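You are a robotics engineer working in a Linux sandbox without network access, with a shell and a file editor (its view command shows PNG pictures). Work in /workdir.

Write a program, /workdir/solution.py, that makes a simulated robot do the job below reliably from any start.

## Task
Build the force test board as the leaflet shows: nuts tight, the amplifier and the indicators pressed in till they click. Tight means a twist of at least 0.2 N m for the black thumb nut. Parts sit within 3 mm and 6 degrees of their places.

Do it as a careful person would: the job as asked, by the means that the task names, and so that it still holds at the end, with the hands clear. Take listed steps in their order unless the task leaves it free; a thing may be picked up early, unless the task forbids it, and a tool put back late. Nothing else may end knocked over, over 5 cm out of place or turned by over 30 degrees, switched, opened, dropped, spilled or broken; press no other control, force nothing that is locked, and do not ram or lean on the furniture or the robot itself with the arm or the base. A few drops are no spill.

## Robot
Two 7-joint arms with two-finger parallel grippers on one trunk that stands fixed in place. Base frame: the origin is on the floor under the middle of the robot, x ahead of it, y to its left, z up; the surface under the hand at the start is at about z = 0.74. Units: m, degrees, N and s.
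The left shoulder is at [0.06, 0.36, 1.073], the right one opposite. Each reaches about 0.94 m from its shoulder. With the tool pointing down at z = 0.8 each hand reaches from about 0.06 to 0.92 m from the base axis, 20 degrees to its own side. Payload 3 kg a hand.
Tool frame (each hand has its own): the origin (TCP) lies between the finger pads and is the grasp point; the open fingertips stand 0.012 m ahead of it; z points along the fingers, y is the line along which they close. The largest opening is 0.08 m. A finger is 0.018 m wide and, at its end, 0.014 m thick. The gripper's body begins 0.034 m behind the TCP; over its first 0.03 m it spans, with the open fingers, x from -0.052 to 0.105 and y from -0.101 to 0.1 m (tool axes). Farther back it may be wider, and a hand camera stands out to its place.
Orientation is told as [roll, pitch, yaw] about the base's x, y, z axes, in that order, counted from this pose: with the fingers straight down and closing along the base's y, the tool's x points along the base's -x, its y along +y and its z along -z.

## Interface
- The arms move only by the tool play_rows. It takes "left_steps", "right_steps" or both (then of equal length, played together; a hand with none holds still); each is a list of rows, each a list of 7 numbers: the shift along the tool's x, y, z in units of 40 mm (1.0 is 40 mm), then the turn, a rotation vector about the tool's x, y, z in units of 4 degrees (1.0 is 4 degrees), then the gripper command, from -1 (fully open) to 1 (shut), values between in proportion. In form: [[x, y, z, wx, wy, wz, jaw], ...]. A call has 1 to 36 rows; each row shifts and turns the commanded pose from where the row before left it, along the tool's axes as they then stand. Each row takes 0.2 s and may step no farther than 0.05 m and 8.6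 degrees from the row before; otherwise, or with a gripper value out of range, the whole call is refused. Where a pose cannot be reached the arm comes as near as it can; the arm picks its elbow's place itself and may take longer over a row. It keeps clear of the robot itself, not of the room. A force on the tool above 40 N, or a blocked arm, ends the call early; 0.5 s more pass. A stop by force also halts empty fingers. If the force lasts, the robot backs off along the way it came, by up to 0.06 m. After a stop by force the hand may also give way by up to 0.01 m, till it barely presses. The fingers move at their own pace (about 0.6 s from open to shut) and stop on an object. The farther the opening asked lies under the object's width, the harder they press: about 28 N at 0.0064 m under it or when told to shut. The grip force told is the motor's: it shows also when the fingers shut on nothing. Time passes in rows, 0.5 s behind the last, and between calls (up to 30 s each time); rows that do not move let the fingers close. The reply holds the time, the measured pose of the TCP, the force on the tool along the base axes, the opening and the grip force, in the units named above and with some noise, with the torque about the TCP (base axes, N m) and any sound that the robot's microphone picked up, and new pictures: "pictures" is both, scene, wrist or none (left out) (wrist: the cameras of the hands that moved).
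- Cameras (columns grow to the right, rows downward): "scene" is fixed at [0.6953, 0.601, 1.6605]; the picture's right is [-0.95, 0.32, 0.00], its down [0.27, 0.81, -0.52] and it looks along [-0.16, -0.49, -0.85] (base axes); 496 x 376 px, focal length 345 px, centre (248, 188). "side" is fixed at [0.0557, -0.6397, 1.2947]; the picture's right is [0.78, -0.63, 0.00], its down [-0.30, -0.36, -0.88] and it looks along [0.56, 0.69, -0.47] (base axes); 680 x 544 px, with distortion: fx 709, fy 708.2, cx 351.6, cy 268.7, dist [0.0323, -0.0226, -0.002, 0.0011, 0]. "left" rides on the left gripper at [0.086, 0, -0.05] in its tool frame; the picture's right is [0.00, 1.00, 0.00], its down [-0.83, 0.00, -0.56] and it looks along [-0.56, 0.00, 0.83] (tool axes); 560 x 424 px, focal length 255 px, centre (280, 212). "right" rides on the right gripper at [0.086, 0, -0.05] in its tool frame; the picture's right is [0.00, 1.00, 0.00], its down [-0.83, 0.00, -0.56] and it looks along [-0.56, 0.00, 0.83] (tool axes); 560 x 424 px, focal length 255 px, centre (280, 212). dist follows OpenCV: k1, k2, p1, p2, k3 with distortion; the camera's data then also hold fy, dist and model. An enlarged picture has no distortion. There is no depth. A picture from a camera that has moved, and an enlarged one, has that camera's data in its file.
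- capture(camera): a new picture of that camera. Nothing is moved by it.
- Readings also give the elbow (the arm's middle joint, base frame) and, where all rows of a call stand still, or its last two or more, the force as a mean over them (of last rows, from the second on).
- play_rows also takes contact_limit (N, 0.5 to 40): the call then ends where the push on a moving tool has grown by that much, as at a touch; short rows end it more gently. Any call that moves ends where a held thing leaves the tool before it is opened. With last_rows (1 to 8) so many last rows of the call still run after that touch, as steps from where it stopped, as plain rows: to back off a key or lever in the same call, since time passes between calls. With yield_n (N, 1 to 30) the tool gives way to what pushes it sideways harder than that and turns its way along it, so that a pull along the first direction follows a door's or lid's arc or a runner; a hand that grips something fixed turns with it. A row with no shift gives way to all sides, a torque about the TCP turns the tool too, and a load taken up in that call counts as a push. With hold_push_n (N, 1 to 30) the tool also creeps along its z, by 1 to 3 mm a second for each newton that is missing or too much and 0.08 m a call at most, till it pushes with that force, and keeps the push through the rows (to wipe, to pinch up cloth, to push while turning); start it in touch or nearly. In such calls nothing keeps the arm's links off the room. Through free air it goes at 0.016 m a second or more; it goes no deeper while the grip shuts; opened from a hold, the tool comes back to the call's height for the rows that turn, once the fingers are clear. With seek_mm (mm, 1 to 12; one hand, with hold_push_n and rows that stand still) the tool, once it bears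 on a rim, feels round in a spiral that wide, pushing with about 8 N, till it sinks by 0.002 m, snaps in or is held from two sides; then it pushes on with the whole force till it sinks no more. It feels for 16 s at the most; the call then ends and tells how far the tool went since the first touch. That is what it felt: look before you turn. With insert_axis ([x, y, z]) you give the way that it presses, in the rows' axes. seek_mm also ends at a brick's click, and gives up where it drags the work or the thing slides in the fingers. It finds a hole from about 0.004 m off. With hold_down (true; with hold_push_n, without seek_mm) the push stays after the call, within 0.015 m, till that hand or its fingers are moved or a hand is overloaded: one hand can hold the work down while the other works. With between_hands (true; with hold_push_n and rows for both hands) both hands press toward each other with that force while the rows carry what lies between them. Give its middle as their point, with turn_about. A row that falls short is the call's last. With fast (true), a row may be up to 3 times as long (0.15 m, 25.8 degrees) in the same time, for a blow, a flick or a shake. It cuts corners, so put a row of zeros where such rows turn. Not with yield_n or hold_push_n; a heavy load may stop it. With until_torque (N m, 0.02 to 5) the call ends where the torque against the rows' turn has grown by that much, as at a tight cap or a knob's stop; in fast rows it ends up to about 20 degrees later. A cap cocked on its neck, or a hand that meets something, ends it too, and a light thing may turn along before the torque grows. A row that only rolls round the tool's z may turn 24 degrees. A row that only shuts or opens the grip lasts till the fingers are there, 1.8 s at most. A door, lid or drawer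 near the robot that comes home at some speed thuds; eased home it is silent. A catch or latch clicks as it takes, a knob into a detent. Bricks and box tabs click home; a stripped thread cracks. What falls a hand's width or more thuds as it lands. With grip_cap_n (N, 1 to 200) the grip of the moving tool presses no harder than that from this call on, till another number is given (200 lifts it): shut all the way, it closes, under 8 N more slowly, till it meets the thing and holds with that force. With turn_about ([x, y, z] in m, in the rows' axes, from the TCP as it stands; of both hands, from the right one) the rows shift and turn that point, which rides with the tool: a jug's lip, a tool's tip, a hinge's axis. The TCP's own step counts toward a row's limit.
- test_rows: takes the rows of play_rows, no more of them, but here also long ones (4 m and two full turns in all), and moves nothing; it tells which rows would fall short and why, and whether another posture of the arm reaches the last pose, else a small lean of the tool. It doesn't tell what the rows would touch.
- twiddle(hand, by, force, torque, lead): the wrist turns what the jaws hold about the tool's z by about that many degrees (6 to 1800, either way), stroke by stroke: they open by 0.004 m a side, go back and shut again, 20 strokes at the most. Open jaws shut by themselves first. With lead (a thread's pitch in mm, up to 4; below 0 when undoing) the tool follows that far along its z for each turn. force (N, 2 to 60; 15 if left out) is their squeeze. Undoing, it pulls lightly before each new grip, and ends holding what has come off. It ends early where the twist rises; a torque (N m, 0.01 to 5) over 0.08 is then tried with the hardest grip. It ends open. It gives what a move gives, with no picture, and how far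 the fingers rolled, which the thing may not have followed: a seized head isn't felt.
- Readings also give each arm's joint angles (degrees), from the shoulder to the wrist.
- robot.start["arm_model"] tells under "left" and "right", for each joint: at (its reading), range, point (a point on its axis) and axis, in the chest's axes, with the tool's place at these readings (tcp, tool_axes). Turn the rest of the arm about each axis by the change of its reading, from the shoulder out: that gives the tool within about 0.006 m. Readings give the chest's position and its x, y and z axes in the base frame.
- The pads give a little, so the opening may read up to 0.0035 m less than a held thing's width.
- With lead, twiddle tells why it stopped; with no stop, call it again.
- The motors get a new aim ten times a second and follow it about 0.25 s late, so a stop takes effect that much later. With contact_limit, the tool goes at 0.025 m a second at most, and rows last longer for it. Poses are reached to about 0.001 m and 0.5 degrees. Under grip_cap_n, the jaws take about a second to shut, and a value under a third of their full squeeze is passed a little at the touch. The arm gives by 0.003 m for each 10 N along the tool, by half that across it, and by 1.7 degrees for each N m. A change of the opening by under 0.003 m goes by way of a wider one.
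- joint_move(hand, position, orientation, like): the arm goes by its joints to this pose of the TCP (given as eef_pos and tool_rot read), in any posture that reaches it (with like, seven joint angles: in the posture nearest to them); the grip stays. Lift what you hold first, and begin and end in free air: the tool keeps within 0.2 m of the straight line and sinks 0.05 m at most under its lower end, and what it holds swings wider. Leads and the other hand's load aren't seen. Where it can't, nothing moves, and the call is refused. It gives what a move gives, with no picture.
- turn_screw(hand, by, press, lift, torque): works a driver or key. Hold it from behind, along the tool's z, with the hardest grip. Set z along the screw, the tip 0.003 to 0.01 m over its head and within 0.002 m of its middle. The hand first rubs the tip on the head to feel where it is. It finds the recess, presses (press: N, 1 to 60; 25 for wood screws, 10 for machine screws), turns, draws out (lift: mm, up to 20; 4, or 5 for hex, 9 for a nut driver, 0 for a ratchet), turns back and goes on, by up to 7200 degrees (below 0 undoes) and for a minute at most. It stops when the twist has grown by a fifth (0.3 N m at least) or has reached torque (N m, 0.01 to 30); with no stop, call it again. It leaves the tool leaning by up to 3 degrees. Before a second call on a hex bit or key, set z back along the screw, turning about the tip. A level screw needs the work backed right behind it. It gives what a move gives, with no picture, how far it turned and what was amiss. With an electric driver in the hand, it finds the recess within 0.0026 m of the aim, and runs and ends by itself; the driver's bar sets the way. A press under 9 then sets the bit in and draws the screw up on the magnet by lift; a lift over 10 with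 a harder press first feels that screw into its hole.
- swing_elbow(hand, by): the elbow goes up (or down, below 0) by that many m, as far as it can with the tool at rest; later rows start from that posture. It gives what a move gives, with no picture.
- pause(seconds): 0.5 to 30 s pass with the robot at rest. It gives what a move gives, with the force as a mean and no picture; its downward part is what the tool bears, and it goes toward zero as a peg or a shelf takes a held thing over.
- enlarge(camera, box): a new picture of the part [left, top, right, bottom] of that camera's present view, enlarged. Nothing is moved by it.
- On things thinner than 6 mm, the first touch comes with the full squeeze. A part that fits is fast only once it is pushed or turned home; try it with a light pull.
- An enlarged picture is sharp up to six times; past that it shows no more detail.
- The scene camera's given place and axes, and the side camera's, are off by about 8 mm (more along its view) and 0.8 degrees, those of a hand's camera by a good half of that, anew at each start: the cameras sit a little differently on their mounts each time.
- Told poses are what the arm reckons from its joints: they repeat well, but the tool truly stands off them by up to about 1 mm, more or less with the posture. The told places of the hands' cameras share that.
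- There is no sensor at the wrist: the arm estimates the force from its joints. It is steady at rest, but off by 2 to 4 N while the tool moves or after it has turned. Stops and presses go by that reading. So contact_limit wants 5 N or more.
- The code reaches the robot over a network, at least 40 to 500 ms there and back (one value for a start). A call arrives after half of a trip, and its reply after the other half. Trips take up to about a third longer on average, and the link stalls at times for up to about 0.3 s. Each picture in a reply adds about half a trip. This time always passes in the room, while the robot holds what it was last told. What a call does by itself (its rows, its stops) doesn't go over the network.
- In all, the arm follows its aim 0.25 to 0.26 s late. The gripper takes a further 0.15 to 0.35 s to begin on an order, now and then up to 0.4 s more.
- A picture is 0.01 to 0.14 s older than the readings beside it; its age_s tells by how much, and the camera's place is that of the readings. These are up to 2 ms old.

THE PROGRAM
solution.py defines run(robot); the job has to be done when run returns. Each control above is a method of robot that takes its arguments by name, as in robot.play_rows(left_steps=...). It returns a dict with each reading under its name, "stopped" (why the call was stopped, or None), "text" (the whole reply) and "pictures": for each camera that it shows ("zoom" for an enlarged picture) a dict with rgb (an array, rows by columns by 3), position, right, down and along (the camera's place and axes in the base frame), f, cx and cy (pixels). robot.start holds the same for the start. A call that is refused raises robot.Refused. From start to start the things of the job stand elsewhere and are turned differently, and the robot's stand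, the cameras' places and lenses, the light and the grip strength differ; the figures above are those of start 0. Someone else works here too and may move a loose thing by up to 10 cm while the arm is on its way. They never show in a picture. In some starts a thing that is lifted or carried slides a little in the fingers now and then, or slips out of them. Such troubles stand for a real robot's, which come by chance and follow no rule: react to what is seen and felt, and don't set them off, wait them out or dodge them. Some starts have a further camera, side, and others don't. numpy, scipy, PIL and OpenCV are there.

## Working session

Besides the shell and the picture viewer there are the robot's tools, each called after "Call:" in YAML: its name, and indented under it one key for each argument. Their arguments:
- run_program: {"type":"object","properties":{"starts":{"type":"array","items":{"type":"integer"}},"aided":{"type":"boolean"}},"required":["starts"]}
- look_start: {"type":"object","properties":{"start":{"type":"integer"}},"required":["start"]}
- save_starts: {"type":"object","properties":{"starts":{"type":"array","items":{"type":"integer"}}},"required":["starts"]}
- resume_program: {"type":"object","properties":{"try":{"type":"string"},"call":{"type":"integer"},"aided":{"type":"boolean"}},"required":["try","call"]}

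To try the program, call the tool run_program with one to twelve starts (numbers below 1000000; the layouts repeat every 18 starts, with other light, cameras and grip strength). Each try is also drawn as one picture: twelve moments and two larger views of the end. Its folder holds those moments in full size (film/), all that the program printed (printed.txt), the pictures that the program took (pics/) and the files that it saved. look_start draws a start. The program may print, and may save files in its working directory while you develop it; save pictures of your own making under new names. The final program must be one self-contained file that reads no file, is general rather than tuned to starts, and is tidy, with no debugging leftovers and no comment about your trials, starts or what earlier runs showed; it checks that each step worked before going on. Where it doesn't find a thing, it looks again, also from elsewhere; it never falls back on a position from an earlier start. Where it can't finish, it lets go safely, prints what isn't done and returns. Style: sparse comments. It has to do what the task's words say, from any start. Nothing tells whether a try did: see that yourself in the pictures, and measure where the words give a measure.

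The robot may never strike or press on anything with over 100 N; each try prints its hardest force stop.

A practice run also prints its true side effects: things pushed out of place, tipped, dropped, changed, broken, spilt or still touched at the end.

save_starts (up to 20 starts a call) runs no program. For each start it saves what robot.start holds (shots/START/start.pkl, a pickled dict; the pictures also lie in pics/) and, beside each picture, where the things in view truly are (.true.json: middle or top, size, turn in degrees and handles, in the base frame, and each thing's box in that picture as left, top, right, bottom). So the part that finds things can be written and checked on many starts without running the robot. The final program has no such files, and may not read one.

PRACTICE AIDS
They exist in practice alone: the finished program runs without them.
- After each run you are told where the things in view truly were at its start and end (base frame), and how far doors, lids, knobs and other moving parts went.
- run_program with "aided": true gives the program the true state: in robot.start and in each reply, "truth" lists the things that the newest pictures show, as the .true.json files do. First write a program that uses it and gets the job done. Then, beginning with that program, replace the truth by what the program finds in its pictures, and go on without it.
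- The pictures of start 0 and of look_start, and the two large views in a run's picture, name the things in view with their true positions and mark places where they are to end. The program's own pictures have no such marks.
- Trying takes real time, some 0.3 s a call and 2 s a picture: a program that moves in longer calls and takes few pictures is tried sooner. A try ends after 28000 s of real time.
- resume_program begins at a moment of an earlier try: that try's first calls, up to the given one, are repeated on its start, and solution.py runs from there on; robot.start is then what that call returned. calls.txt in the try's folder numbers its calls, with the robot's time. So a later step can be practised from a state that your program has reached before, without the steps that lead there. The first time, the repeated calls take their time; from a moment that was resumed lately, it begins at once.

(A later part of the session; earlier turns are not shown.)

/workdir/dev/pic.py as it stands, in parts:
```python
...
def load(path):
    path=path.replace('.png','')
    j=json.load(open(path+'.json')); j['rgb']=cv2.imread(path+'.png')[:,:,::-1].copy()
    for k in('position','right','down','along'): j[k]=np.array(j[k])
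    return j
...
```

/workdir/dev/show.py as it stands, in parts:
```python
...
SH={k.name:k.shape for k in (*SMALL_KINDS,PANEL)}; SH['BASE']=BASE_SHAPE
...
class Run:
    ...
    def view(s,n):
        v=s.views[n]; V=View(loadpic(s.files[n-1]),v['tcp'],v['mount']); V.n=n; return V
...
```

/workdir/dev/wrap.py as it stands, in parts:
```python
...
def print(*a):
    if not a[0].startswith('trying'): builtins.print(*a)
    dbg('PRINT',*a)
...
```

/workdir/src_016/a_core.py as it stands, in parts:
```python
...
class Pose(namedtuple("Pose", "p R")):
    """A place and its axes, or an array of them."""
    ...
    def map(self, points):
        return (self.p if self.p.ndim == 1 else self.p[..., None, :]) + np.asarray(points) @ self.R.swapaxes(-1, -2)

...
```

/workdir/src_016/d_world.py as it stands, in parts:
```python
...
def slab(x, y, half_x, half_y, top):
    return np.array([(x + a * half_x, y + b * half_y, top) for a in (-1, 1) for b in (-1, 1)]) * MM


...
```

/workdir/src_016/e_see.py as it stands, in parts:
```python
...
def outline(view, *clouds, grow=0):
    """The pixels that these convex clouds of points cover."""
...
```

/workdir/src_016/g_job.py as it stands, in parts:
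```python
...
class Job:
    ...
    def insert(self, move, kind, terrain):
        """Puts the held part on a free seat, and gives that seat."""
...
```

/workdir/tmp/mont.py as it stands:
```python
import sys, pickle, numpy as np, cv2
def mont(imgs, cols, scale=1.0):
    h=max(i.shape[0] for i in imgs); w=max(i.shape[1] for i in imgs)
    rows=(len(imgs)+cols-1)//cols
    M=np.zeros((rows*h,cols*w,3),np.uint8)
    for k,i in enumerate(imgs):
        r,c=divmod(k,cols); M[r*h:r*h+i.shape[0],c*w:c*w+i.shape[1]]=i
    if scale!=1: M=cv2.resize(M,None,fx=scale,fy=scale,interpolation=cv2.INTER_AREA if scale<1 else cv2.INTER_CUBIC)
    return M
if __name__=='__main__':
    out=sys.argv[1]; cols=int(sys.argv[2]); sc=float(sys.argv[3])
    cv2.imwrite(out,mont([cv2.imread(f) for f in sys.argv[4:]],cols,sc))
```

```bash
cd /workdir && cat src/b_shapes.py src/c_fit.py dev/wrap.py dev/show.py
```

```text
# ---------------------------------------------------------------- shapes (given in mm)

def rim(radius, z, face, centre=(0, 0), hole=False, count=None):
    """A round edge of a flat face that looks up (1) or down (-1); with face 0, a line round a barrel."""
    out = spokes(count or int(12 + radius))
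    flat = 0 * out + face * UP if face else out
    return out * radius + vec(*centre, z), np.cross(UP, out), flat, flat if hole else out


def barrel(radius, heights, centre=(0, 0), count=20):
    points = np.concatenate([spokes(count) * radius + vec(*centre, z) for z in heights])
    before, after = (np.tile(spokes(count, shift), (len(heights), 1)) for shift in (-0.5, 0.5))
    return points, 0 * points, before, after


def dome(radius, z, height, count=20):
    def ball(lift, shift):
        return np.concatenate([spokes(count, shift) * np.cos(a) + UP * np.sin(a)
                               for a in np.radians(np.arange(5) * 18 + 9 + lift)])
    size = vec(radius, radius, height)
    points = np.tile(ball(0, 0) * size + z * UP, (2, 1))
    return (points, 0 * points, unit(np.concatenate([ball(0, -0.5), ball(-9, 0)]) / size),
            unit(np.concatenate([ball(0, 0.5), ball(9, 0)]) / size))


def block(half, z=0.0, spacing=5.0, top_only=False):
    rows = []
    for k, a, b in itertools.product(range(3), (-1, 1), (-1, 1)):
        along, u, v = np.roll(np.eye(3), -k, 0)
        if top_only and (a * u + b * v)[2] <= 0:
            continue
        count = max(1, int(2 * half[k] / spacing))
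        for t in (np.arange(count) + 0.5) * 2 / count - 1:
            rows.append(((t * along + a * u + b * v) * half + z * UP, along, a * u, b * v))
    return tuple(np.array(column) for column in zip(*rows))


def strokes(face, *lines, count=6):
    """Straight edges that show from the side that face points to."""
    a, b = np.repeat(np.array(lines, float), count, 0).transpose(1, 0, 2)
    t = np.resize((np.arange(count) + 0.5) / count, len(a))[:, None]
    face = np.tile(face, (len(a), 1))
    return a + t * (b - a), unit(b - a), face, face


def washer(radius, half, bore):
    return (rim(radius, half, 1), rim(radius, -half, -1), barrel(radius, (-half / 2, half / 2)),
            rim(bore, half, 1, hole=True), rim(bore, -half, -1, hole=True))


class Shape:
    """Short pieces of a thing's edges, each between two faces; plates hide what lies behind them."""

    def __init__(self, *groups, plates=()):
        points, self.along, self.before, self.after = (np.concatenate(column) for column in zip(*groups))
        self.points = points * MM
        self.smooth = ~self.along.any(1)
        self.bulge = unit(self.before + self.after) * self.smooth[:, None]
        self.plates = [(z * MM, vec(x, y) * MM, power) for z, x, y, power in plates]

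    def visible(self, eyes):
        a, b = (eyes @ n.T > (n * self.points).sum(1) for n in (self.before, self.after))
        which, piece = np.nonzero(np.where(self.smooth, a != b, a | b))
        for z, half, power in self.plates:
            point = self.points[piece]
            sight = eyes[which] - point
            t = (z - point[:, 2]) / (sight[:, 2] + 1e-12)
            hit = (point[:, :2] + t[:, None] * sight[:, :2]) / half
            free = (t < 1e-4) | ((hit ** power).sum(1) > 1)
            which, piece = which[free], piece[free]
        return which, piece


STUDS = [(0, -95), (0, 95)]
LAMP_HOLES = [(-12, 0), (-12, 54), (12, 27), (12, -27), (-12, -54)]
PINS = [(0, -15), (0, 15)]

OPEN_PADS_SHAPE = Shape(*(strokes(unit(CAMERA.p), [(9, 41 * s, 9.9), (9, 51 * s, 9.9)],
                                  [(-8.4, 41 * s, -5.2), (-8.4, 47 * s, -5.2)], [(9, 42 * s, -5.2), (9, 48 * s, -5.2)],
                                  [(9, 49.3 * s, -4), (9, 49.3 * s, 9)], [(-7.5, 48 * s, -5.2), (8, 48 * s, -5.2)])
                          for s in (-1, 1)))
PANEL_SHAPE = Shape(block((27.4, 119.9, 4), spacing=10),
                    *(rim(4.6, 4, 1, c, hole=True) for c in STUDS),
                    *(rim(4.05, 4, 1, c, hole=True) for c in LAMP_HOLES))
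BASE_SHAPE = Shape(block((39.6, 124.7, 1), -1, spacing=10, top_only=True),
                   block((12, 26, 4), 4, spacing=4, top_only=True),
                   *(rim(3.6, 8, 1, c, hole=True, count=10) for c in PINS),
                   *(barrel(3.8, range(38, 60, 3), c) for c in STUDS))
DAMPER_SHAPE = Shape(*washer(18.9, 4.5, 4.5))
CELL_SHAPE = Shape(*washer(17, 7.5, 4.5), rim(17, 3.9, 0), rim(17, -3.9, 0))
SPACER_SHAPE = Shape(*washer(11.9, 4.1, 4.5))
NUT_SHAPE = Shape(rim(13.7, 6.65, 1), rim(13.7, -2.6, -1), barrel(13.7, (-0.5, 4.5)), rim(4.4, 6.65, 1, hole=True),
                  rim(9, -6.8, -1), barrel(9, [-5]), rim(4.4, -6.8, -1, hole=True), plates=[(-2.6, 13.7, 13.7, 2)])
LAMP_SHAPE = Shape(dome(6.9, 6.4, 5), barrel(6.9, (-2.5, -0.5, 1.5, 3.5, 5.4)), rim(6.9, -3.5, -1),
                   barrel(3.6, (-9, -7, -5)), rim(2.4, -11, -1, count=10), plates=[(-3.5, 6.9, 6.9, 2)])
AMPLIFIER_SHAPE = Shape(block((14.4, 25.2, 8.75), 3.75, spacing=4), *(barrel(2.8, (-10.5, -8.5, -6.5), c) for c in PINS),
                        *(rim(2.2, -12.5, -1, c, count=8) for c in PINS), plates=[(-5, 14.4, 25.2, 20)])
LEAFLET_SHAPE = Shape(strokes(-EX, [(0, -210, 4.5), (0, 210, 4.5)], *([(0, y, 4.5), (0, y, 120)] for y in (-210, 210)),
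                              *([(0, -185, z), (0, -12, z)] for z in (19, 29.5, 69, 79)),
                              *([(0, y, 19), (0, y, 79)] for y in (-188, -8.5)), count=12),
                      *([a @ turn(EY, 90) for a in rim(9, 0, 1, (49.5, y))] for y in (-170.5, -31)))


# ---------------------------------------------------------------- fitting shapes to the edges in pictures

class Edges:
    """The sharp edges of a picture, looked up by place and direction."""
    BINS = 8

    def __init__(self, rgb):
        r, g, b = cv2.split(np.log(rgb.astype(np.float32) + 40))
        xx = xy = yy = 0
        for channel, blur in (((r + g + b) / 3, 1.0), (0.8 * (r - g), 1.4), (0.6 * (b - (r + g) / 2), 1.4)):
            channel = cv2.GaussianBlur(channel, (0, 0), blur)
            gx, gy = (cv2.Scharr(channel, cv2.CV_32F, *d, scale=1 / 32) for d in ((1, 0), (0, 1)))
            xx, xy, yy = xx + gx * gx, xy + gx * gy, yy + gy * gy
        size = np.sqrt((xx + yy) / 2 + np.hypot((xx - yy) / 2, xy))
        way = 0.5 * np.arctan2(2 * xy, xx - yy)
        floor = max(2.0 * float(np.median(size)), 0.006)
        size = np.maximum(size - 0.7 * cv2.GaussianBlur(size, (0, 0), 3), 0)
        gx, gy = (np.int16(np.minimum(size / floor, 300) * 100 * f(way)) for f in (np.cos, np.sin))
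        found = cv2.Canny(gx, gy, 100, 180, L2gradient=True)
        _, labels, stats, _ = cv2.connectedComponentsWithStats(found)
        rows, columns = np.nonzero((found > 0) & (stats[:, cv2.CC_STAT_AREA] >= 8)[labels])
        way, peak = way[rows, columns], size[rows, columns]
        self.pixels = np.zeros((len(rows) + 1, 2))
        self.strength = np.append(np.minimum(1, peak / (2.5 * floor)), 0)
        if len(rows):
            pixels, across = np.stack([columns, rows], 1), np.stack([np.cos(way), np.sin(way)], 1)
            low, high = (ndimage.map_coordinates(size, (pixels + s * across).T[::-1], order=1) for s in (-1, 1))
            offset = np.clip(0.5 * (high - low) / np.maximum(2 * peak - low - high, 1e-6), -0.7, 0.7)
            self.pixels[:-1] = pixels + offset[:, None] * across
        self.nearest = np.full((self.BINS, *size.shape), len(rows), np.min_scalar_type(len(rows)))
        for k in range(self.BINS):
            chosen = np.flatnonzero(np.cos(2 * (way - k * np.pi / self.BINS)) > 0.7)
            if len(chosen):
                blank = np.ones(size.shape, np.uint8)
                blank[rows[chosen], columns[chosen]] = 0
                _, label = cv2.distanceTransformWithLabels(blank, cv2.DIST_L2, 5, labelType=cv2.DIST_LABEL_PIXEL)
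                self.nearest[k] = chosen[label - 1]

    def match(self, pixels, across):
        k = np.rint(np.arctan2(across[:, 1], across[:, 0]) * self.BINS / np.pi).astype(int) % self.BINS
        index = self.nearest[k, np.rint(pixels[:, 1]).astype(int), np.rint(pixels[:, 0]).astype(int)]
        return self.pixels[index], self.strength[index]


Matches = namedtuple("Matches", "which piece lever normal seen miss gap weight strength")


def matches(shape, view, p, R):
    """For each visible piece of the shape at each of the poses, the nearest like edge in the picture."""
    which, piece = shape.visible(np.einsum("nji,nj->ni", R, view.eye.p - p))
    to_eye = (view.eye.R.T @ R)[which]
    lever = np.einsum("nij,nj->ni", to_eye, shape.points[piece])
    point = lever + ((p - view.eye.p) @ view.eye.R)[which]
    pixels = view.centre + view.f * point[:, :2] / np.maximum(point[:, 2:], 1e-3)
    keep = view.inside(pixels, 2)
    keep[keep] = ~view.hidden[tuple(pixels[keep].astype(int).T[::-1])]
    which, piece, to_eye, lever, point, pixels = (a[keep] for a in (which, piece, to_eye, lever, point, pixels))
    smooth, sight = shape.smooth[piece], unit(point)
    way = np.einsum("nij,nj->ni", to_eye, (shape.along + shape.bulge)[piece])
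    normal = np.where(smooth[:, None], way - sight * (way * sight).sum(1, keepdims=True), np.cross(sight, way))
    weight = norm(normal)
    normal = unit(normal)
    seen, strength = view.edges.match(pixels, normal)
    gap = (seen - pixels) * point[:, 2:] / view.f
    return Matches(which, piece, lever, normal, seen, (gap * normal[:, :2]).sum(1),
                   np.maximum(np.hypot(*gap.T) - 0.7 * point[:, 2] / view.f, 0), weight, strength)


def stiffness(shift, spin, frame=np.eye(3)):
    """How firmly a fit keeps to its first pose, from the leeway (mm, degrees) along the frame's axes."""
    leeway = np.concatenate([np.broadcast_to(shift, 3) * MM, np.radians(np.broadcast_to(spin, 3))])
    axes = np.kron(np.eye(2), frame)
    return axes @ np.diag(leeway ** -2.0) @ axes.T


Fit = namedtuple("Fit", "pose score")


def fit(shape, views, poses, firm, reach=5.0, fine=0.35):
    """Pulls each first pose onto the edges that lie within reach (mm); gives the best fits first."""
    p, R = Pose.stack(poses)
    first_p, first_R = p, R
    widths = np.concatenate([np.geomspace(reach, fine, 9), [fine] * 4]) * MM
    for step, width in enumerate(widths):
        count = len(p)
        normal, pull = np.zeros((count, 6, 6)), np.zeros((count, 6))
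        support, total = np.zeros(count), np.full(count, 3.0)
        for view in views:
            m = matches(shape, view, p, R)
            weight = m.weight * m.strength / (1 + (m.gap / width) ** 2) ** 2
            rows = np.hstack([m.normal @ view.eye.R.T, np.cross(m.lever, m.normal) @ view.eye.R.T])
            gather = sparse.csr_matrix((weight, (m.which, np.arange(len(weight)))), (count, len(weight)))
            normal += (gather @ (rows[:, :, None] * rows[:, None]).reshape(-1, 36)).reshape(-1, 6, 6)
            pull += gather @ (rows * m.miss[:, None])
            support += np.bincount(m.which, weight, count)
            total += np.bincount(m.which, m.weight, count)
        strayed = np.hstack([p - first_p, Rotation.from_matrix(R @ first_R.transpose(0, 2, 1)).as_rotvec()])
        score = support / total
        if step == len(widths) - 1:
            return [Fit(Pose(p[k], R[k]), float(score[k])) for k in np.argsort(-score)]
        noise = (2 * width) ** 2
        change = np.linalg.solve(normal / noise + firm + stiffness(width / MM * 2, 20),
                                 (pull / noise - strayed @ firm)[..., None])[..., 0]
        p, R = p + change[:, :3], Rotation.from_rotvec(change[:, 3:]).as_matrix() @ R
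        if step >= 2:
            keep = np.argsort(-score)[:max(12, int(0.62 * count))]
            p, R, first_p, first_R = p[keep], R[keep], first_p[keep], first_R[keep]


# ---------------------------------------------------------------- finding the panel, truing a camera

def find_panel(view, top):
    """The panel, known by its pattern of seven holes, if it lies flat with its top near that height."""
    grey = cv2.GaussianBlur(np.log(view.rgb.mean(2, dtype=np.float32) + 20), (0, 0), 0.8)
    disc = cv2.getStructuringElement(cv2.MORPH_ELLIPSE, (19, 19))
    dark = cv2.morphologyEx(grey, cv2.MORPH_BLACKHAT, disc)
    _, _, stats, centres = cv2.connectedComponentsWithStats(np.uint8(dark > 0.35))
    spots = view.on_level(centres[1:], top)
    sizes = np.sqrt(stats[1:, cv2.CC_STAT_AREA]) / [view.scale(spot) for spot in spots]
    spots = spots[(sizes > 3 * MM) & (sizes < 12 * MM)]
    pattern = np.array([(*hole, 0) for hole in STUDS + LAMP_HOLES]) * MM
    span = norm(pattern[1] - pattern[0])
    best = None
    for a, b in itertools.permutations(spots, 2):
        if abs(norm(b - a) / span - 1) < 0.06:
            pose = Pose((a + b) / 2, turn(UP, heading(b - a) - 90))
            misses = norm(pose.map(pattern * norm(b - a) / span)[:, None] - spots).min(1)
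            if misses.max() < 3.5 * MM and (best is None or misses.sum() < best[0]):
                best = misses.sum(), pose.shifted((pose.p - view.eye.p) * (span / norm(b - a) - 1) - 4 * MM * UP)


def edge_pairs(shape, view, pose, spread):
    """The shape's points and the edge pixels that they fall on, if the view shows it near that pose."""
    tries = [pose.shifted(spread * MM * way) for way in (*spokes(6), UP, -UP, 0 * UP)]
    best = fit(shape, [view], tries, stiffness(3 * spread, spread / 3), reach=spread, fine=0.5)[0]
    m = matches(shape, view, best.pose.p[None], best.pose.R[None])
    good = (m.gap < 0.8 * MM) & (m.strength > 0)
    if best.score < 0.5 or good.sum() < 40:
        return []
    return [(view, shape.points[m.piece[good]], m.seen[good], unit(m.normal[good, :2]))]


def calibrate(views, panel, own_view):
    """The camera's true seat on the hand and the panel's pose, from views of the panel and of the open fingers."""
    def panel_at(x):
        return Pose(panel.p + x[6:9], rotation(x[9] * UP) @ panel.R)

    def misses(x):
        rows = [0.1 * x[:6] / vec(*[5 * MM] * 3, *[0.01] * 3)]
        for view, points, seen, across in pairs:
            view.remount(x[:6])
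            pose, trust = (view.tool, 4.0) if view is own_view else (panel_at(x), 1.0)
            rows.append(trust * ((view.project(pose.map(points)) - seen) * across).sum(1) / view.scale(pose.p) / MM)
        return np.concatenate(rows)

    pairs = [pair for view in views for pair in edge_pairs(PANEL_SHAPE, view, panel, 6)]
    if len(pairs) < 3:
        raise Trouble("the panel shows in too few views")
    x = least_squares(misses, np.zeros(10), loss="soft_l1", f_scale=0.5, x_scale=MM).x
    own_view.remount(x[:6])
    pairs += edge_pairs(OPEN_PADS_SHAPE, own_view, own_view.tool, 2)
    x = least_squares(misses, x, loss="soft_l1", f_scale=0.5, x_scale=MM).x
    if np.percentile(np.abs(misses(x)), 85) > 1.8:
        raise Trouble("the views of the panel don't agree")
    return x[:6], panel_at(x)


# ================= DEBUG WRAPPER (development only)
import builtins, pickle, time, traceback, os, resource
_F=open('log.txt','w'); _N=[0]; _T=[0.0]; _D=[0]
def _f(x):
    if isinstance(x,Pose): 
        return '(%s t%.0f h%.0f y%.0f)'%(_f(x.p),angle(x.axis,UP),heading(x.axis),heading(x.R[:,0]))
    if isinstance(x,np.ndarray): return '['+' '.join('%.1f'%v for v in x.ravel()*1e3)+']'
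    if isinstance(x,Part): return '%s %s s%.2f'%(x.kind.name,_f(x.pose),x.score)
    if isinstance(x,Kind): return x.name
    if isinstance(x,Arm): return x.side
    if isinstance(x,(float,np.floating)): return '%.4g'%x
    return str(x)
def dbg(*a): builtins.print('%6.1f'%_T[0],' '*_D[0]+' '.join(_f(x) for x in a),file=_F,flush=True)
def print(*a):
    if not a[0].startswith('trying'): builtins.print(*a)
    dbg('PRINT',*a)
def _rel(J,q): return Pose(q.p-J.tray.p,q.R)
_CAP=1800
class _Stop(Exception): pass
_read=Arm.read
def _read2(self,reply):
    _read(self,reply); _T[0]=reply['time']
    if _T[0]>_CAP: raise _Stop()
    x=[l for l in reply.get('text','').split('\n') if l and not l.startswith(('left_','right_','chest','time','left j','right j','stops so far'))] if _T[0]>0 else []
    if x: dbg('   >',self.side[0],_f(self.pose.p),'F',reply[self.side+'_ft_force'],'w%.1f'%(self.width*1e3),' | '.join(l.replace('the force on the tool changed by as much as was asked; the commanded pose now lies on the row\'s line, as far along as the tool got','TOUCH')[:200] for l in x))
Arm.read=_read2
_VIEWS=[]
def _pic(name):
    orig=getattr(Arm,name)
    def f(self,*a,**k):
        v=orig(self,*a,**k); _N[0]+=1; v.n=_N[0]; _VIEWS.append(dict(n=v.n,side=self.side,tcp=v.tool.p,mount=self.mount,t=_T[0],width=self.width)); return v
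    setattr(Arm,name,f)
_pic('look'); _pic('zoom')
_FITS=[]; _fit=fit
def fit(shape,views,poses,*a,**k):
    r=_fit(shape,views,poses,*a,**k); _FITS.append((r[0],[getattr(v,'n',0) for v in views],poses[0])); return r
_REC=[]
def _save(J):
    pickle.dump(dict(views=_VIEWS,rec=_REC),open('D.pkl','wb'))
def _keep(tag,kind,i,**k):
    r,ns,first=_FITS[i]; _REC.append(dict(tag=tag,kind=getattr(kind,'name',kind),views=ns,pose=tuple(r.pose),score=r.score,first=tuple(first),t=_T[0],**k))
    return 'pic%s s%.2f d%s %.1fdeg'%(ns,r.score,_f(r.pose.p-first.p),angle_apart(r.pose.R,first.R))
def _wrap(name,before=None,after=None,obj=None):
    obj=obj or Job; orig=getattr(obj,name)
    def f(self,*a,**k):
        if before: before(self,*a,**k)
        n=len(_FITS); r=err=None
        try: r=orig(self,*a,**k); return r
        except Exception as e: err=e; raise
        finally:
            try:
                if after: after(self,n,r,err,*a,**k)
            except Exception: dbg('WRAPERR',traceback.format_exc()[-300:])
    setattr(obj,name,f)
_wrap('true_camera',after=lambda J,n,r,e,arm,p:dbg('cal',arm,arm.mount[:3],np.round(np.degrees(arm.mount[3:]),2).tolist(),r,e))
def _after_survey(J,n,r,e):
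    if e: return
    dbg('tray',J.tray,'leaflet',_rel(J,J.leaflet),'cpu',time.process_time())
    pickle.dump(dict(tray=tuple(J.tray),leaflet=tuple(J.leaflet),room=(J.room.corner,np.uint16(J.room.height*1e4)[::1]),loose=[(p.kind.name,tuple(p.pose),p.score) for p in J.loose]),open('W.pkl','wb'))
_wrap('survey',after=_after_survey)
_wrap('take_stock',after=lambda J,n,r,e,v:dbg('stock',[x.n for x in v],'; '.join('%s %d,%d t%.0f %.2f'%(p.kind.name.split()[-1][:3]+p.kind.name[0],*((p.pose.p-J.tray.p)[:2]*1e3),angle(p.pose.axis,UP),p.score) for p in J.loose)))
_rec=recognise; _LAST=[]
def recognise(kind,views,*a):
    r=_rec(kind,views,*a); _LAST.append((r,[v.n for v in views])); return r
def _after_inspect(J,n,r,e,p):
    dbg('INSPECT',p._replace(pose=_rel(J,p.pose)),'->',*[q._replace(pose=_rel(J,q.pose)) for q,_ in _LAST],_LAST and _LAST[0][1],e or '')
    for q,ns in _LAST: _REC.append(dict(tag='inspect',kind=q.kind.name,views=ns,pose=tuple(q.pose),score=q.score,first=tuple(p.pose),t=_T[0]))
_wrap('inspect',before=lambda J,p:_LAST.clear(),after=_after_inspect)
def _before_pick(J,m,kind,T):
    tool=m.source@m.hold; dbg(' plan',m.arm,'w%.0f'%(m.width*1e3),'pitch%.0f'%np.degrees(np.arctan2(m.hold.R[2,0],-m.hold.R[2,2])),'at',m.hold.inverse().p,'tilt%.0f yaw%.0f'%(angle(tool.axis,-UP),lean_and_yaw(tool.R)[1]),'ROUGH'*m.rough,'to',m.targets and _rel(J,m.targets[0]),'strain %.1f crowd %.1f'%(m.arm.strain(tool),T.crowding(Pose.stack([tool]),finger_points(m.width,m.width+FINGER_GAP))[0]))
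_wrap('pick',before=_before_pick,after=lambda J,n,r,e,m,kind,T:dbg(' pick',_keep('pre',kind,n) if len(_FITS)>n else '','w%.1f g%.0f'%(m.arm.width*1e3,m.arm.reply[m.arm.side+'_finger_force']),e or ''))
_held=held_pose
def held_pose(kind,view,e):
    n=len(_FITS); r=_held(kind,view,e)
    _REC.append(dict(tag='hand',kind=kind.name,views=[view.n],pose=tuple(r or e),score=_FITS[n][0].score,first=tuple(e),t=_T[0]))
    dbg(' hand pic%d'%view.n,*['s%.2f'%f[0].score for f in _FITS[n:]],r and 'moved %s %.1fdeg'%(_f((r.p-e.p)@view.tool.R),angle_apart(r.R,e.R))); return r
_wrap('sight_board',after=lambda J,n,r,e,*a:dbg(' board',_keep('board','BASE' if J.free_seats(PANEL) else 'panel',n),_rel(J,J.board).p,'%.2f'%heading(J.board.R[:,0])))
def _after_line(J,n,r,e,m,*a):
    if r: dbg(' lined',r[1].p,'tilt%.0f yaw%.0f'%(angle(r[1].axis,-UP),lean_and_yaw(r[1].R)[1]),'lift %.1f'%(r[2]*1e3),'i',r[3])
    else: dbg(' lined',e)
_wrap('line_up',after=_after_line)
_wrap('let_go',before=lambda J,arm:dbg(' let go',arm.pose.p,'w%.1f'%(arm.width*1e3),'click',arm.clicked))
_wrap('gauge',after=lambda J,n,r,e,arm,kind,k:dbg(' gauge',kind,k,_keep('gauge',kind,-1),'h',r and '%.1f'%(r*1e3)))
_wrap('press',before=lambda J,*a:dbg(' press'))
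_wrap('screw',after=lambda J,n,r,e,arm,*a:dbg(' screwed',r,e or '',arm,arm.reply[arm.side+'_joint angles']))
_wrap('unwind',obj=Arm,after=lambda A,n,r,e:dbg(' UNWIND',A,e or '',A.reply[A.side+'_joint angles']))
_wrap('go',after=lambda J,n,r,e,arm,goal,*a,**k:e and dbg(' go FAILED',arm,e,goal,'at',arm.pose,'strain',float(arm.strain(goal)),[round(float(x),2) for x in arm.posture(goal) if np.ndim(x)==0],arm.reply[arm.side+'_joint angles']))
_wrap('advance',after=lambda J,n,r,e,kinds:(_save(J),_FITS.clear()))
_wrap('make_fast',after=lambda J,n,r,e,kind,k:dbg('DONE' if not e else 'NOT FAST',kind,k,e or ''))
_run=run
def run(robot):
    try: _run(robot)
    except _Stop: builtins.print('TIME CAP')
    except Exception: dbg('CRASH',traceback.format_exc()); builtins.print(traceback.format_exc()[-600:])
    _save(None); dbg('END cpu',time.process_time(),'MB',resource.getrusage(resource.RUSAGE_SELF).ru_maxrss//1024)
"""show.py RUN tag[:kind] ... | picN ...  -> tmp/m.png with the recorded fits drawn"""
import sys; sys.path.insert(0,'/workdir/dev')
from data import *
S=lib(); from S import *
SH={k.name:k.shape for k in (*SMALL_KINDS,PANEL)}; SH['BASE']=BASE_SHAPE
KD={k.name:k for k in (*SMALL_KINDS,PANEL)}
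class Run:
    def __init__(s,name):
        s.dir=glob.glob(f'/workdir/runs/{name}' if '_' in str(name) else f'/workdir/runs/*_start{name}'); s.dir=sorted(s.dir)[-1]
        D=pickle.load(open(s.dir+'/D.pkl','rb')); s.views={v['n']:v for v in D['views']}; s.rec=D['rec']
        s.files=[f for f in sorted(glob.glob(s.dir+'/pics/*.png'),key=lambda f:int(os.path.basename(f).split('_')[0])) if '/000_' not in f]; s.start=int(s.dir.split('start')[1])
    def view(s,n):
        v=s.views[n]; V=View(loadpic(s.files[n-1]),v['tcp'],v['mount']); V.n=n; return V
if __name__=='__main__':
    ims=[]
    for a in sys.argv[1:]:
        if a[0]=='r': R=Run(a[1:]); continue
        if a[0]=='c': cols=int(a[1:]); continue
        raw=a[-1]=='!'; a=a.rstrip('!')
        for n in ([int(a)] if a.isdigit() else [r['views'][0] for r in R.rec if r['tag']==a.split(':')[0] and a.split(':')[-1] in r['kind']+r['tag']]):
            v=R.view(n); im=np.uint8(255*(v.rgb[:,:,::-1]/255.)**0.8).copy(); txt='%d/%d'%(R.start,n)
            if not raw:
                rs=[r for r in R.rec if n in r['views']]
                for grp in (('inspect',),('pre',),('hand','hand2'),('board',),('gauge',)):
                    g=[r for r in rs if r['tag'] in grp]
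                    if g: r=max(g,key=lambda r:r['score']); draw(S,v,SH[r['kind']],Pose(*r['pose']),im); txt+=' %s %.2f'%(r['tag'][:2],r['score'])
            im=cv2.resize(im,(496,376),interpolation=cv2.INTER_AREA); cv2.putText(im,txt,(4,16),0,.55,(0,255,255),2); ims.append(im)
    cols=globals().get('cols',3)
    while len(ims)%cols and len(ims)>cols: ims.append(ims[0]*0)
    cv2.imwrite('/workdir/tmp/m.png',np.vstack([np.hstack(ims[i:i+cols]) for i in range(0,len(ims),cols)]))
```

```bash
cd /workdir && python dev/show.py r67 40! 41! 45! 46! 40 45 && grep -v "   >" runs/016_start67/log.txt | cut -c1-260 | head -40
```

```text
  21.0 cal left [-1.8 -1.0 14.0] [0.2, 0.19, -0.58] ([715.1 205.2 765.1] t0 h0 y0) None
  57.6 cal right [-1.2 2.5 -4.3] [0.22, 0.17, -0.26] ([715.6 204.6 766.2] t0 h0 y-0) None
  72.5 stock [7, 8, 9, 10, 11, 12, 19, 20, 21, 22, 23, 24] panp 125,0 t0 1.00; indg -52,-366 t0 0.84; spab 68,109 t0 0.83; indr 63,-266 t0 0.83; indr 0,-437 t0 0.82; spab 111,359 t0 0.81; indr -68,-418 t0 0.77; damr -78,149 t0 0.75; indr -83,-204 t12 0.69; dam
  72.5 tray ([590.2 205.0 760.7] t0 h-163 y0) leaflet ([206.3 37.2 -21.3] t0 h-7 y-1) cpu 64.41
 111.0 INSPECT amplifier ([-112.8 53.9 -8.5] t33 h112 y111) s0.60 -> amplifier ([-113.5 54.0 -8.6] t31 h114 y112) s0.72 green indicator ([-122.7 44.1 -10.5] t24 h-92 y88) s0.25 [25, 26] 
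 115.2 INSPECT rubber damper ([3.4 -0.1 25.6] t76 h0 y-180) s0.60 -> rubber damper ([8.9 1.2 21.7] t61 h0 y-180) s0.34 thumb nut ([-4.3 -6.1 22.5] t61 h0 y-180) s0.36 [27, 28] the rubber damper isn't where it was seen
 115.2 PRINT trying again: the rubber damper isn't where it was seen
 121.7 stock [29, 30, 31] panp 125,0 t0 1.00; spab 68,109 t0 0.89; indg -52,-366 t0 0.84; indr 62,-264 t0 0.84; spab 112,361 t0 0.83; indr 0,-437 t0 0.82; indr -83,-205 t0 0.82; indr -68,-418 t0 0.77; damr -80,149 t0 0.77; ampa -113,54 t31 0.72; damr -71,217 t
 151.2 INSPECT amplifier ([-113.5 54.0 -8.6] t31 h114 y112) s0.72 -> amplifier ([-113.2 54.0 -8.9] t30 h113 y113) s0.69 green indicator ([-123.3 42.4 -9.0] t90 h-157 y56) s0.29 [32, 33] 
 151.2  plan left w52 pitch37 at [-2.4 -0.0 15.2] tilt7 yaw-67  to None strain 0.7 crowd 1.2
 163.9  pick pic[34] s0.88 d[0.1 1.2 0.1] 0.0deg w51.3 g33 
 167.8  hand pic35 s0.84 moved [-0.2 0.0 0.5] 0.5deg
 167.8  board pic[35] s0.74 d[-0.2 0.3 0.2] 0.1deg [-0.2 0.3 0.2] 0.22
 167.8  lined [597.5 205.5 790.4] tilt37 yaw0 lift 0.5 i 0
 173.4  let go [596.8 205.2 789.3] w51.3 click True
 178.4  board pic[36] s0.83 d[1.0 -1.7 -0.4] 0.0deg [0.7 -1.4 -0.3] 0.26
 178.4  gauge amplifier 0 pic[36] s0.78 d[-0.1 0.7 -2.2] 0.2deg h -2.2
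 178.4 DONE amplifier 0 
 184.5 INSPECT rubber damper ([-23.5 -4.9 18.9] t71 h-0 y180) s0.49 -> rubber damper ([-29.5 0.2 19.0] t67 h-172 y8) s0.00 thumb nut ([-24.1 -13.5 15.3] t90 h-0 y180) s0.00 [37, 38, 39] the rubber damper isn't where it was seen
 184.5 PRINT trying again: the rubber damper isn't where it was seen
 189.6 INSPECT rubber damper ([-80.3 149.7 -5.7] t0 h-149 y39) s0.77 -> rubber damper ([-79.7 150.1 -5.7] t0 h-89 y78) s0.00 thumb nut ([-79.8 150.0 -8.8] t0 h-73 y123) s0.00 [40, 41] the rubber damper isn't where it was seen
 189.6 PRINT trying again: the rubber damper isn't where it was seen
 199.0 stock [42, 43, 44] panp 125,0 t0 1.00; spab 68,109 t0 0.91; spab 112,360 t0 0.89; indg -52,-366 t0 0.84; indr 62,-264 t0 0.84; indr 0,-437 t0 0.82; indr -83,-205 t0 0.82; damr -71,217 t0 0.78; indr -68,-418 t0 0.77; cell 39,418 t0 0.69; nutt 72,-427 t0 
 222.6 INSPECT rubber damper ([-71.8 217.9 -5.7] t0 h-129 y58) s0.78 -> rubber damper ([-71.4 217.9 -5.7] t0 h-113 y70) s0.00 thumb nut ([-73.3 208.8 1.3] t60 h-86 y94) s0.00 [45, 46] the rubber damper isn't where it was seen
 222.6 PRINT trying again: the rubber damper isn't where it was seen
 230.2 stock [47, 48, 49] panp 125,0 t0 1.00; spab 68,109 t0 0.91; spab 112,360 t0 0.89; indg -52,-366 t0 0.84; indr 62,-264 t0 0.84; indr 0,-437 t0 0.82; indr -83,-205 t0 0.82; indr -68,-418 t0 0.77; cell 39,418 t0 0.69; indg -51,-380 t49 0.66; nutt 72,-427 t
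 256.6 INSPECT thumb nut ([-27.4 9.5 13.2] t59 h2 y-178) s0.43 -> rubber damper ([-27.1 7.2 15.2] t58 h-180 y0) s0.00 thumb nut ([-29.3 9.4 11.2] t80 h-180 y0) s0.00 [50, 51, 52] the thumb nut isn't where it was seen
 256.6 PRINT trying again: the thumb nut isn't where it was seen
 267.8 INSPECT thumb nut ([72.7 -427.5 -13.4] t0 h-62 y123) s0.64 -> rubber damper ([72.0 -429.3 -10.3] t32 h80 y-100) s0.24 thumb nut ([72.5 -427.9 -13.4] t0 h-117 y-31) s0.72 [53, 54] 
 280.0 INSPECT thumb nut ([3.0 33.3 15.3] t90 h93 y-88) s0.25 -> rubber damper ([-4.0 23.9 19.4] t61 h90 y-90) s0.00 thumb nut ([2.4 23.2 12.1] t90 h-90 y91) s0.00 [55, 56, 57] the thumb nut isn't where it was seen
 280.0 PRINT trying again: the thumb nut isn't where it was seen
 290.9 INSPECT thumb nut ([192.4 -256.5 -16.0] t0 h11 y-152) s0.52 -> rubber damper ([195.9 -257.0 -21.3] t18 h75 y-105) s0.13 thumb nut ([191.0 -255.8 -13.4] t0 h-36 y-139) s0.83 [58, 59] 
 298.0 INSPECT thumb nut ([26.6 -490.2 -9.8] t60 h-94 y86) s0.30 -> rubber damper ([27.2 -503.5 -11.4] t63 h-97 y83) s0.12 thumb nut ([22.4 -488.1 -9.4] t58 h-96 y84) s0.17 [60, 61, 62] the thumb nut isn't where it was seen
 298.0 PRINT trying again: the thumb nut isn't where it was seen
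 331.8 stock [63, 64, 65, 66, 67, 68, 69, 70, 71, 72, 73, 74] panp 125,0 t0 1.00; spab 68,109 t0 0.91; spab 112,360 t0 0.89; indr 0,-437 t0 0.85; indr 63,-266 t0 0.85; indg -52,-366 t0 0.84; nutt 191,-255 t0 0.83; indr -83,-205 t0 0.82; indr -68,-418 t0 0.82; 
 368.2 stock [75, 76, 77] panp 125,0 t0 1.00; spab 68,109 t0 0.91; spab 112,360 t0 0.89; indr 0,-437 t0 0.85; indr 63,-266 t0 0.85; indg -52,-366 t0 0.84; nutt 191,-255 t0 0.83; indr -83,-205 t0 0.82; indr -68,-418 t0 0.82; damr -78,149 t0 0.75; nutt 72,-427 t
 389.1 INSPECT rubber damper ([-28.0 -25.3 21.5] t73 h-1 y179) s0.59 -> rubber damper ([-34.9 -28.2 20.5] t90 h-177 y4) s0.00 thumb nut ([-31.8 -26.4 15.3] t90 h-180 y-180) s0.00 [78, 79] the rubber damper isn't where it was seen
 389.1 PRINT trying again: the rubber damper isn't where it was seen
 395.8 stock [80, 81, 82] panp 125,0 t0 1.00; spab 68,109 t0 0.91; indr 63,-266 t0 0.90; indr -79,-208 t77 0.89; spab 112,360 t0 0.89; indr 0,-437 t0 0.85; indg -52,-366 t0 0.84; nutt 191,-255 t0 0.83; indr -68,-418 t0 0.82; damr -78,149 t0 0.75; nutt 72,-427 
 420.8 INSPECT rubber damper ([25.7 -86.9 18.5] t63 h-0 y180) s0.48 -> rubber damper ([34.6 -89.4 21.6] t114 h-179 y-179) s0.00 thumb nut ([37.8 -89.3 17.4] t121 h-179 y-179) s0.00 [83, 84, 85] the rubber damper isn't where it was seen
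```

View /workdir/tmp/m.png

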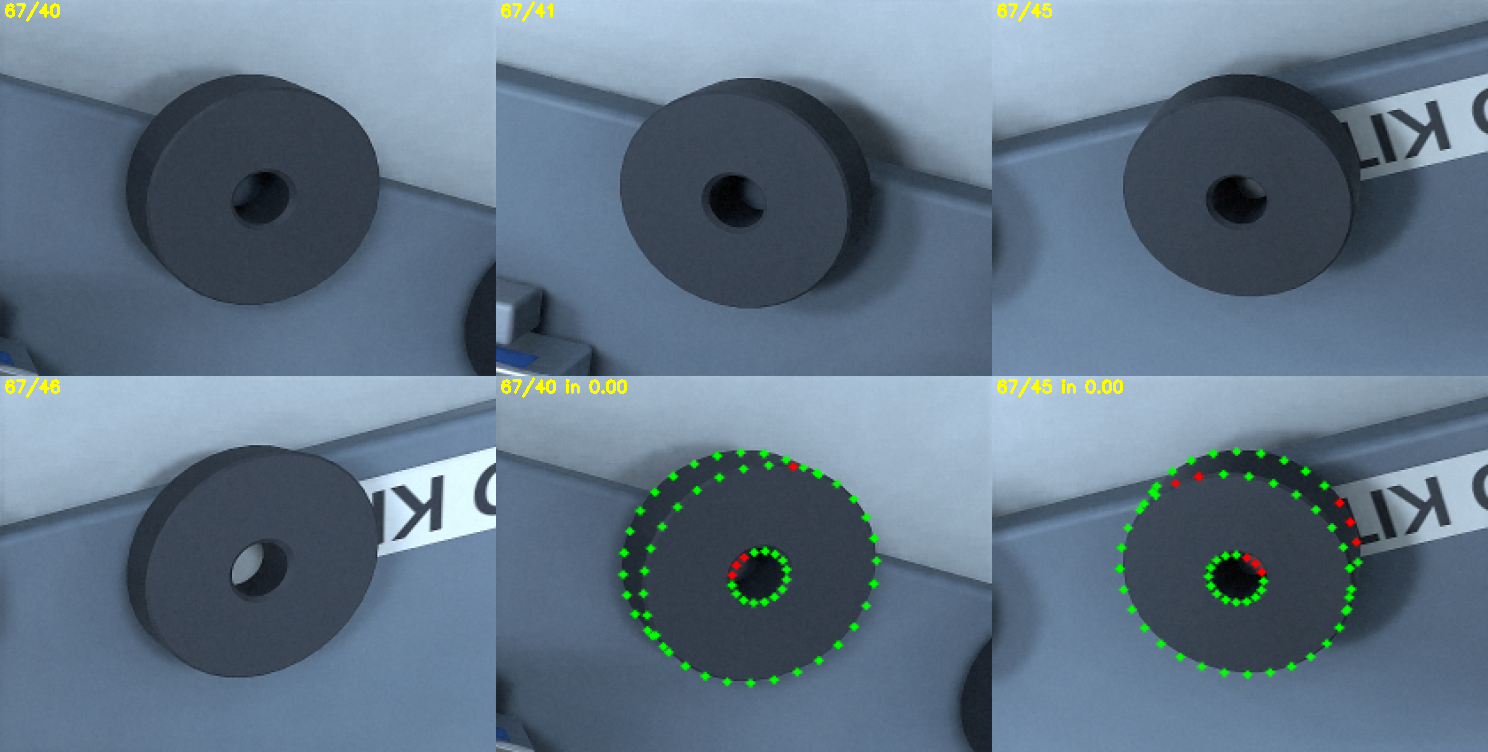

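```bash
cd /workdir && cat dev/data.py | head -50; cat > dev/t_cast.py <<'E'
import sys; sys.path.insert(0,'/workdir/dev')
from show import *
import re
def chroma(v,mask):
    r,g,b=cv2.split(np.log(cv2.GaussianBlur(v.rgb,(0,0),.8).astype(np.float32)+12))
    return np.array([np.median(x[mask]) for x in (r-g,b-(r+g)/2,(r+g+b)/3)])
for d in sorted(glob.glob('runs/01[36]_start*')):
    R=Run(os.path.basename(d)); 
    W=pickle.load(open(d+'/W.pkl','rb')); panel=[Pose(*p) for n,p,s in W['loose'] if n=='panel'][0]
    out={}
    for side in ('left','right'):
        ns=[n for n,v in R.views.items() if v['side']==side][:5]
        cs=[]
        for n in ns:
            v=R.view(n); m=outline(v,panel.map(slab(0,0,22,110,4)))
            if m.sum()>100: cs.append(chroma(v,m))
        cs=np.array(cs); out[side]=np.median(cs,0)
        print(d[-2:],side[0],'panel',np.round(np.median(cs,0),2),'sd',np.round(cs.std(0),2),end=' | ')
        by={}
        for r in R.rec:
            if r['tag']=='pre' and r['score']>.6 and R.views[r['views'][0]]['side']==side and r['kind']!='panel':
                v=R.view(r['views'][0]); m=outline(v,Pose(*r['pose']).map(SH[r['kind']].points*.8))
                by.setdefault(r['kind'].split()[-1][:3]+r['kind'][0],[]).append(chroma(v,m))
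        print(' '.join('%s %+.2f %+.2f %.1f;'%(k,*np.median(x,0)) for k,x in by.items()))
E
python dev/t_cast.py
```

```text
import sys,glob,json,pickle,os; sys.path.insert(0,'/workdir/src'); sys.path.insert(0,'/workdir/tmp')
import numpy as np, cv2
from mont import mont
def loadpic(path):
    path=path.replace('.png','')
    j=json.load(open(path+'.json')); j['rgb']=cv2.imread(path+'.png')[:,:,::-1].copy(); return j
def loadrun(r):
    D=pickle.load(open(r+'/D.pkl','rb')); fs=[f for f in sorted(glob.glob(r+'/pics/*.png')) if '/000_' not in f]
    assert len(fs)==len(D),(len(fs),len(D))
    for d,f in zip(D,fs): d['pic']=loadpic(f); d['file']=f; d.setdefault('side','')
    return D
def lib():
    import types
    m=types.ModuleType('S'); src=''.join(open(f).read() for f in sorted(glob.glob('/workdir/src/[a-z]_*.py')))
    open('/workdir/tmp/S.py','w').write(src); import importlib; return importlib.import_module('S')
def true(s): return json.load(open(f'/workdir/shots/{s%18}/pics/000_scene.true.json'))['things']
def trueB(s): return np.array([o for o in true(s) if o['name']=='force board base'][0]['centre'])
def draw(S,view,shape,pose,im=None,edges=False):
    if im is None:
        im=view.rgb[:,:,::-1].copy()
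        if edges:
            im=np.uint8(255*(im/255.)**0.6)
            for (x,y),s in zip(view.edges.pixels,view.edges.strength): im[int(round(y))%im.shape[0],int(round(x))%im.shape[1]]=(255*s,255*s,0)
    m=S.matches(shape,view,pose.p[None],pose.R[None]); px=view.project(pose.map(shape.points[m.piece]))
    for p,g in zip(px,m.gap): cv2.circle(im,tuple(np.int32(p*16)),30,(0,255,0) if g<0.0005 else (0,0,255),-1,cv2.LINE_AA,4)
    return im

def mounts(r):
    out={}
    for side,l in zip(('left','right'),[l for l in open(r+'/log.txt') if l.startswith('CAL')]): out[side]=np.array(json.loads(l[4:l.index(']')+1]))
    return out
R10=sorted(glob.glob('/workdir/runs/010_start*'))

def mk(S,d,m=np.zeros(6)): return S.View(d['pic'],d['pose'][0],m)
55 l panel [-0.02  0.05  5.33] sd [0.   0.   0.09] | damr -0.05 +0.10 4.0; cell -0.06 +0.10 4.8; spab +0.20 -0.97 4.7;
55 r panel [-0.02  0.05  5.3 ] sd [0.   0.01 0.12] | ampa -0.53 -0.02 4.4;
56 l panel [-0.02  0.05  5.39] sd [0.   0.   0.07] | damr -0.03 +0.08 4.3; cell -0.04 +0.05 4.6;
56 r panel [0.   0.01 5.23] sd [0.   0.   0.04] | ampa -0.55 -0.06 3.9; damr +0.00 +0.05 3.6;
57 l panel [0.02 0.02 5.26] sd [0.   0.01 0.14] | damr +0.00 +0.07 3.5; cell +0.01 +0.01 4.6; spab +0.26 -1.06 4.3;
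57 r panel [-0.02  0.06  5.41] sd [0.   0.   0.14] | ampa -0.77 +0.02 4.2; nutt -0.06 +0.12 3.3; indr +1.05 -0.28 4.2; indg -1.03 -0.04 4.2;
58 l panel [-0.04  0.07  5.4 ] sd [0.  0.  0.1] | damr -0.05 +0.10 4.2;
58 r panel [-0.03  0.08  5.34] sd [0.   0.01 0.11] | ampa -0.39 +0.01 4.6;
59 l panel [-0.04  0.08  5.31] sd [0.   0.01 0.12] | ampa -0.55 +0.04 4.5; damr -0.06 +0.11 4.0; cell -0.06 +0.09 4.7; spab +0.19 -0.97 4.3; nutt -0.08 +0.13 3.3;
59 r panel [-0.04  0.04  5.44] sd [0.   0.   0.04] | 
60 l panel [-0.03  0.04  5.39] sd [0.  0.  0.1] | ampa -0.54 -0.01 4.5; damr -0.04 +0.07 4.1; cell -0.04 +0.04 5.1; spab +0.23 -1.07 4.2; nutt -0.07 +0.10 3.4; indr +0.73 -0.24 4.4;
60 r panel [-0.01  0.02  5.55] sd [0.   0.01 0.11] | nutt -0.04 +0.07 3.3; indg -0.95 -0.08 4.1; indr +1.05 -0.33 4.4;
61 l panel [-0.04  0.06  5.32] sd [0.   0.   0.06] | 
61 r panel [-0.05  0.07  5.35] sd [0.   0.01 0.08] | ampa -0.68 +0.01 4.4;
62 l panel [0.01 0.   5.16] sd [0.   0.   0.13] | damr +0.00 +0.04 3.7; cell +0.00 -0.00 4.8; spab +0.25 -1.03 4.5; indg -0.79 -0.14 4.0;
62 r panel [ 0.05 -0.04  5.41] sd [0.   0.   0.13] | ampa -0.26 -0.12 4.8; nutt +0.01 +0.02 3.6; indr +0.89 -0.36 4.4; indg -0.62 -0.20 4.4;
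63 l panel [-0.04  0.06  5.45] sd [0.   0.01 0.14] | damr -0.06 +0.10 3.8; cell -0.06 +0.06 4.8; spab +0.14 -0.82 5.1; indr +0.63 -0.23 4.4;
63 r panel [-0.03  0.06  5.5 ] sd [0.01 0.02 0.12] | spab +0.18 -0.95 4.1; nutt -0.08 +0.16 3.9; indr +1.09 -0.27 4.5; indg -0.91 -0.08 4.6;
64 l panel [-0.04  0.09  5.51] sd [0.02 0.05 0.13] | damr -0.06 +0.12 3.8; cell -0.07 +0.10 5.0; spab +0.19 -0.94 4.6; indg -1.04 -0.01 4.4;
64 r panel [-0.08  0.12  5.5 ] sd [0.02 0.05 0.1 ] | ampa -0.68 +0.07 4.7; nutt -0.11 +0.19 3.9; indr +0.96 -0.23 4.3;
65 l panel [-0.01  0.01  5.44] sd [0.   0.   0.03] | ampa -0.25 -0.06 5.1; damr -0.02 +0.04 4.1; cell -0.03 +0.04 5.0; spab +0.22 -1.06 4.7; indr +0.80 -0.28 4.1;
65 r panel [-0.03  0.05  5.47] sd [0.   0.01 0.06] | nutt -0.07 +0.15 3.9; indr +0.90 -0.27 4.3; indg -0.67 -0.07 4.1;
66 l panel [ 0.01 -0.01  5.46] sd [0.   0.   0.03] | damr +0.00 +0.03 3.9; cell -0.02 +0.02 5.1; spab +0.22 -1.00 4.4; nutt -0.03 +0.10 4.3; indg -0.90 -0.11 4.4; indr +0.86 -0.32 4.1;
66 r panel [-0.    0.    5.43] sd [0.  0.  0.1] | ampa -0.55 -0.05 4.2; nutt -0.04 +0.07 3.4; indr +0.99 -0.31 4.1;
67 l panel [-0.15  0.22  5.36] sd [0.   0.03 0.06] | ampa -0.74 +0.17 4.1;
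67 r panel [-0.05  0.12  5.44] sd [0.   0.01 0.05] | 
68 l panel [-0.05  0.1   5.22] sd [0.   0.   0.09] | damr -0.07 +0.14 3.7; cell -0.06 +0.08 4.7; spab +0.19 -0.97 4.4; nutt -0.08 +0.16 3.3; indr +0.83 -0.21 4.4;
68 r panel [-0.07  0.11  5.44] sd [0.   0.01 0.13] | ampa -0.50 +0.07 4.5; nutt -0.10 +0.18 4.3; indg -0.92 -0.04 4.1; indr +0.97 -0.23 4.2;
69 l panel [ 0.02 -0.02  5.32] sd [0.   0.   0.11] | damr -0.01 +0.03 4.0; cell -0.02 +0.01 4.8; spab +0.26 -1.11 4.4;
69 r panel [0.01 0.   5.32] sd [0.  0.  0.1] | ampa -0.70 -0.04 4.3; nutt -0.03 +0.08 3.7; indg -0.78 -0.12 4.3; indr +0.89 -0.31 4.3;
70 l panel [-0.02  0.04  5.47] sd [0.   0.   0.09] | damr -0.03 +0.07 4.0; cell -0.03 +0.03 4.7; spab +0.21 -1.01 4.3; indr +0.64 -0.25 4.5;
70 r panel [-0.02  0.06  5.36] sd [0.   0.   0.08] | ampa -0.59 -0.01 4.0; nutt -0.05 +0.13 3.4; indr +0.86 -0.28 4.2; indg -0.94 -0.02 4.1;
71 l panel [0.01 0.01 5.42] sd [0.   0.   0.12] | damr +0.00 +0.05 3.8; cell +0.01 -0.01 4.8; spab +0.21 -0.93 4.8; indr +0.75 -0.29 4.5;
71 r panel [ 0.05 -0.04  5.26] sd [0.   0.   0.12] | ampa -0.60 -0.12 3.7; nutt +0.01 +0.02 3.5; indr +0.98 -0.38 4.0; indg -0.88 -0.17 4.1;
72 l panel [-0.01  0.04  5.38] sd [0.   0.   0.07] | damr -0.02 +0.08 4.0; cell -0.02 +0.05 5.0; spab +0.24 -1.04 4.5; indr +0.97 -0.30 4.5;
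72 r panel [0.   0.03 5.42] sd [0.   0.   0.05] | nutt -0.03 +0.13 3.9; indr +0.91 -0.28 4.3; indg -0.97 -0.09 4.6;
```

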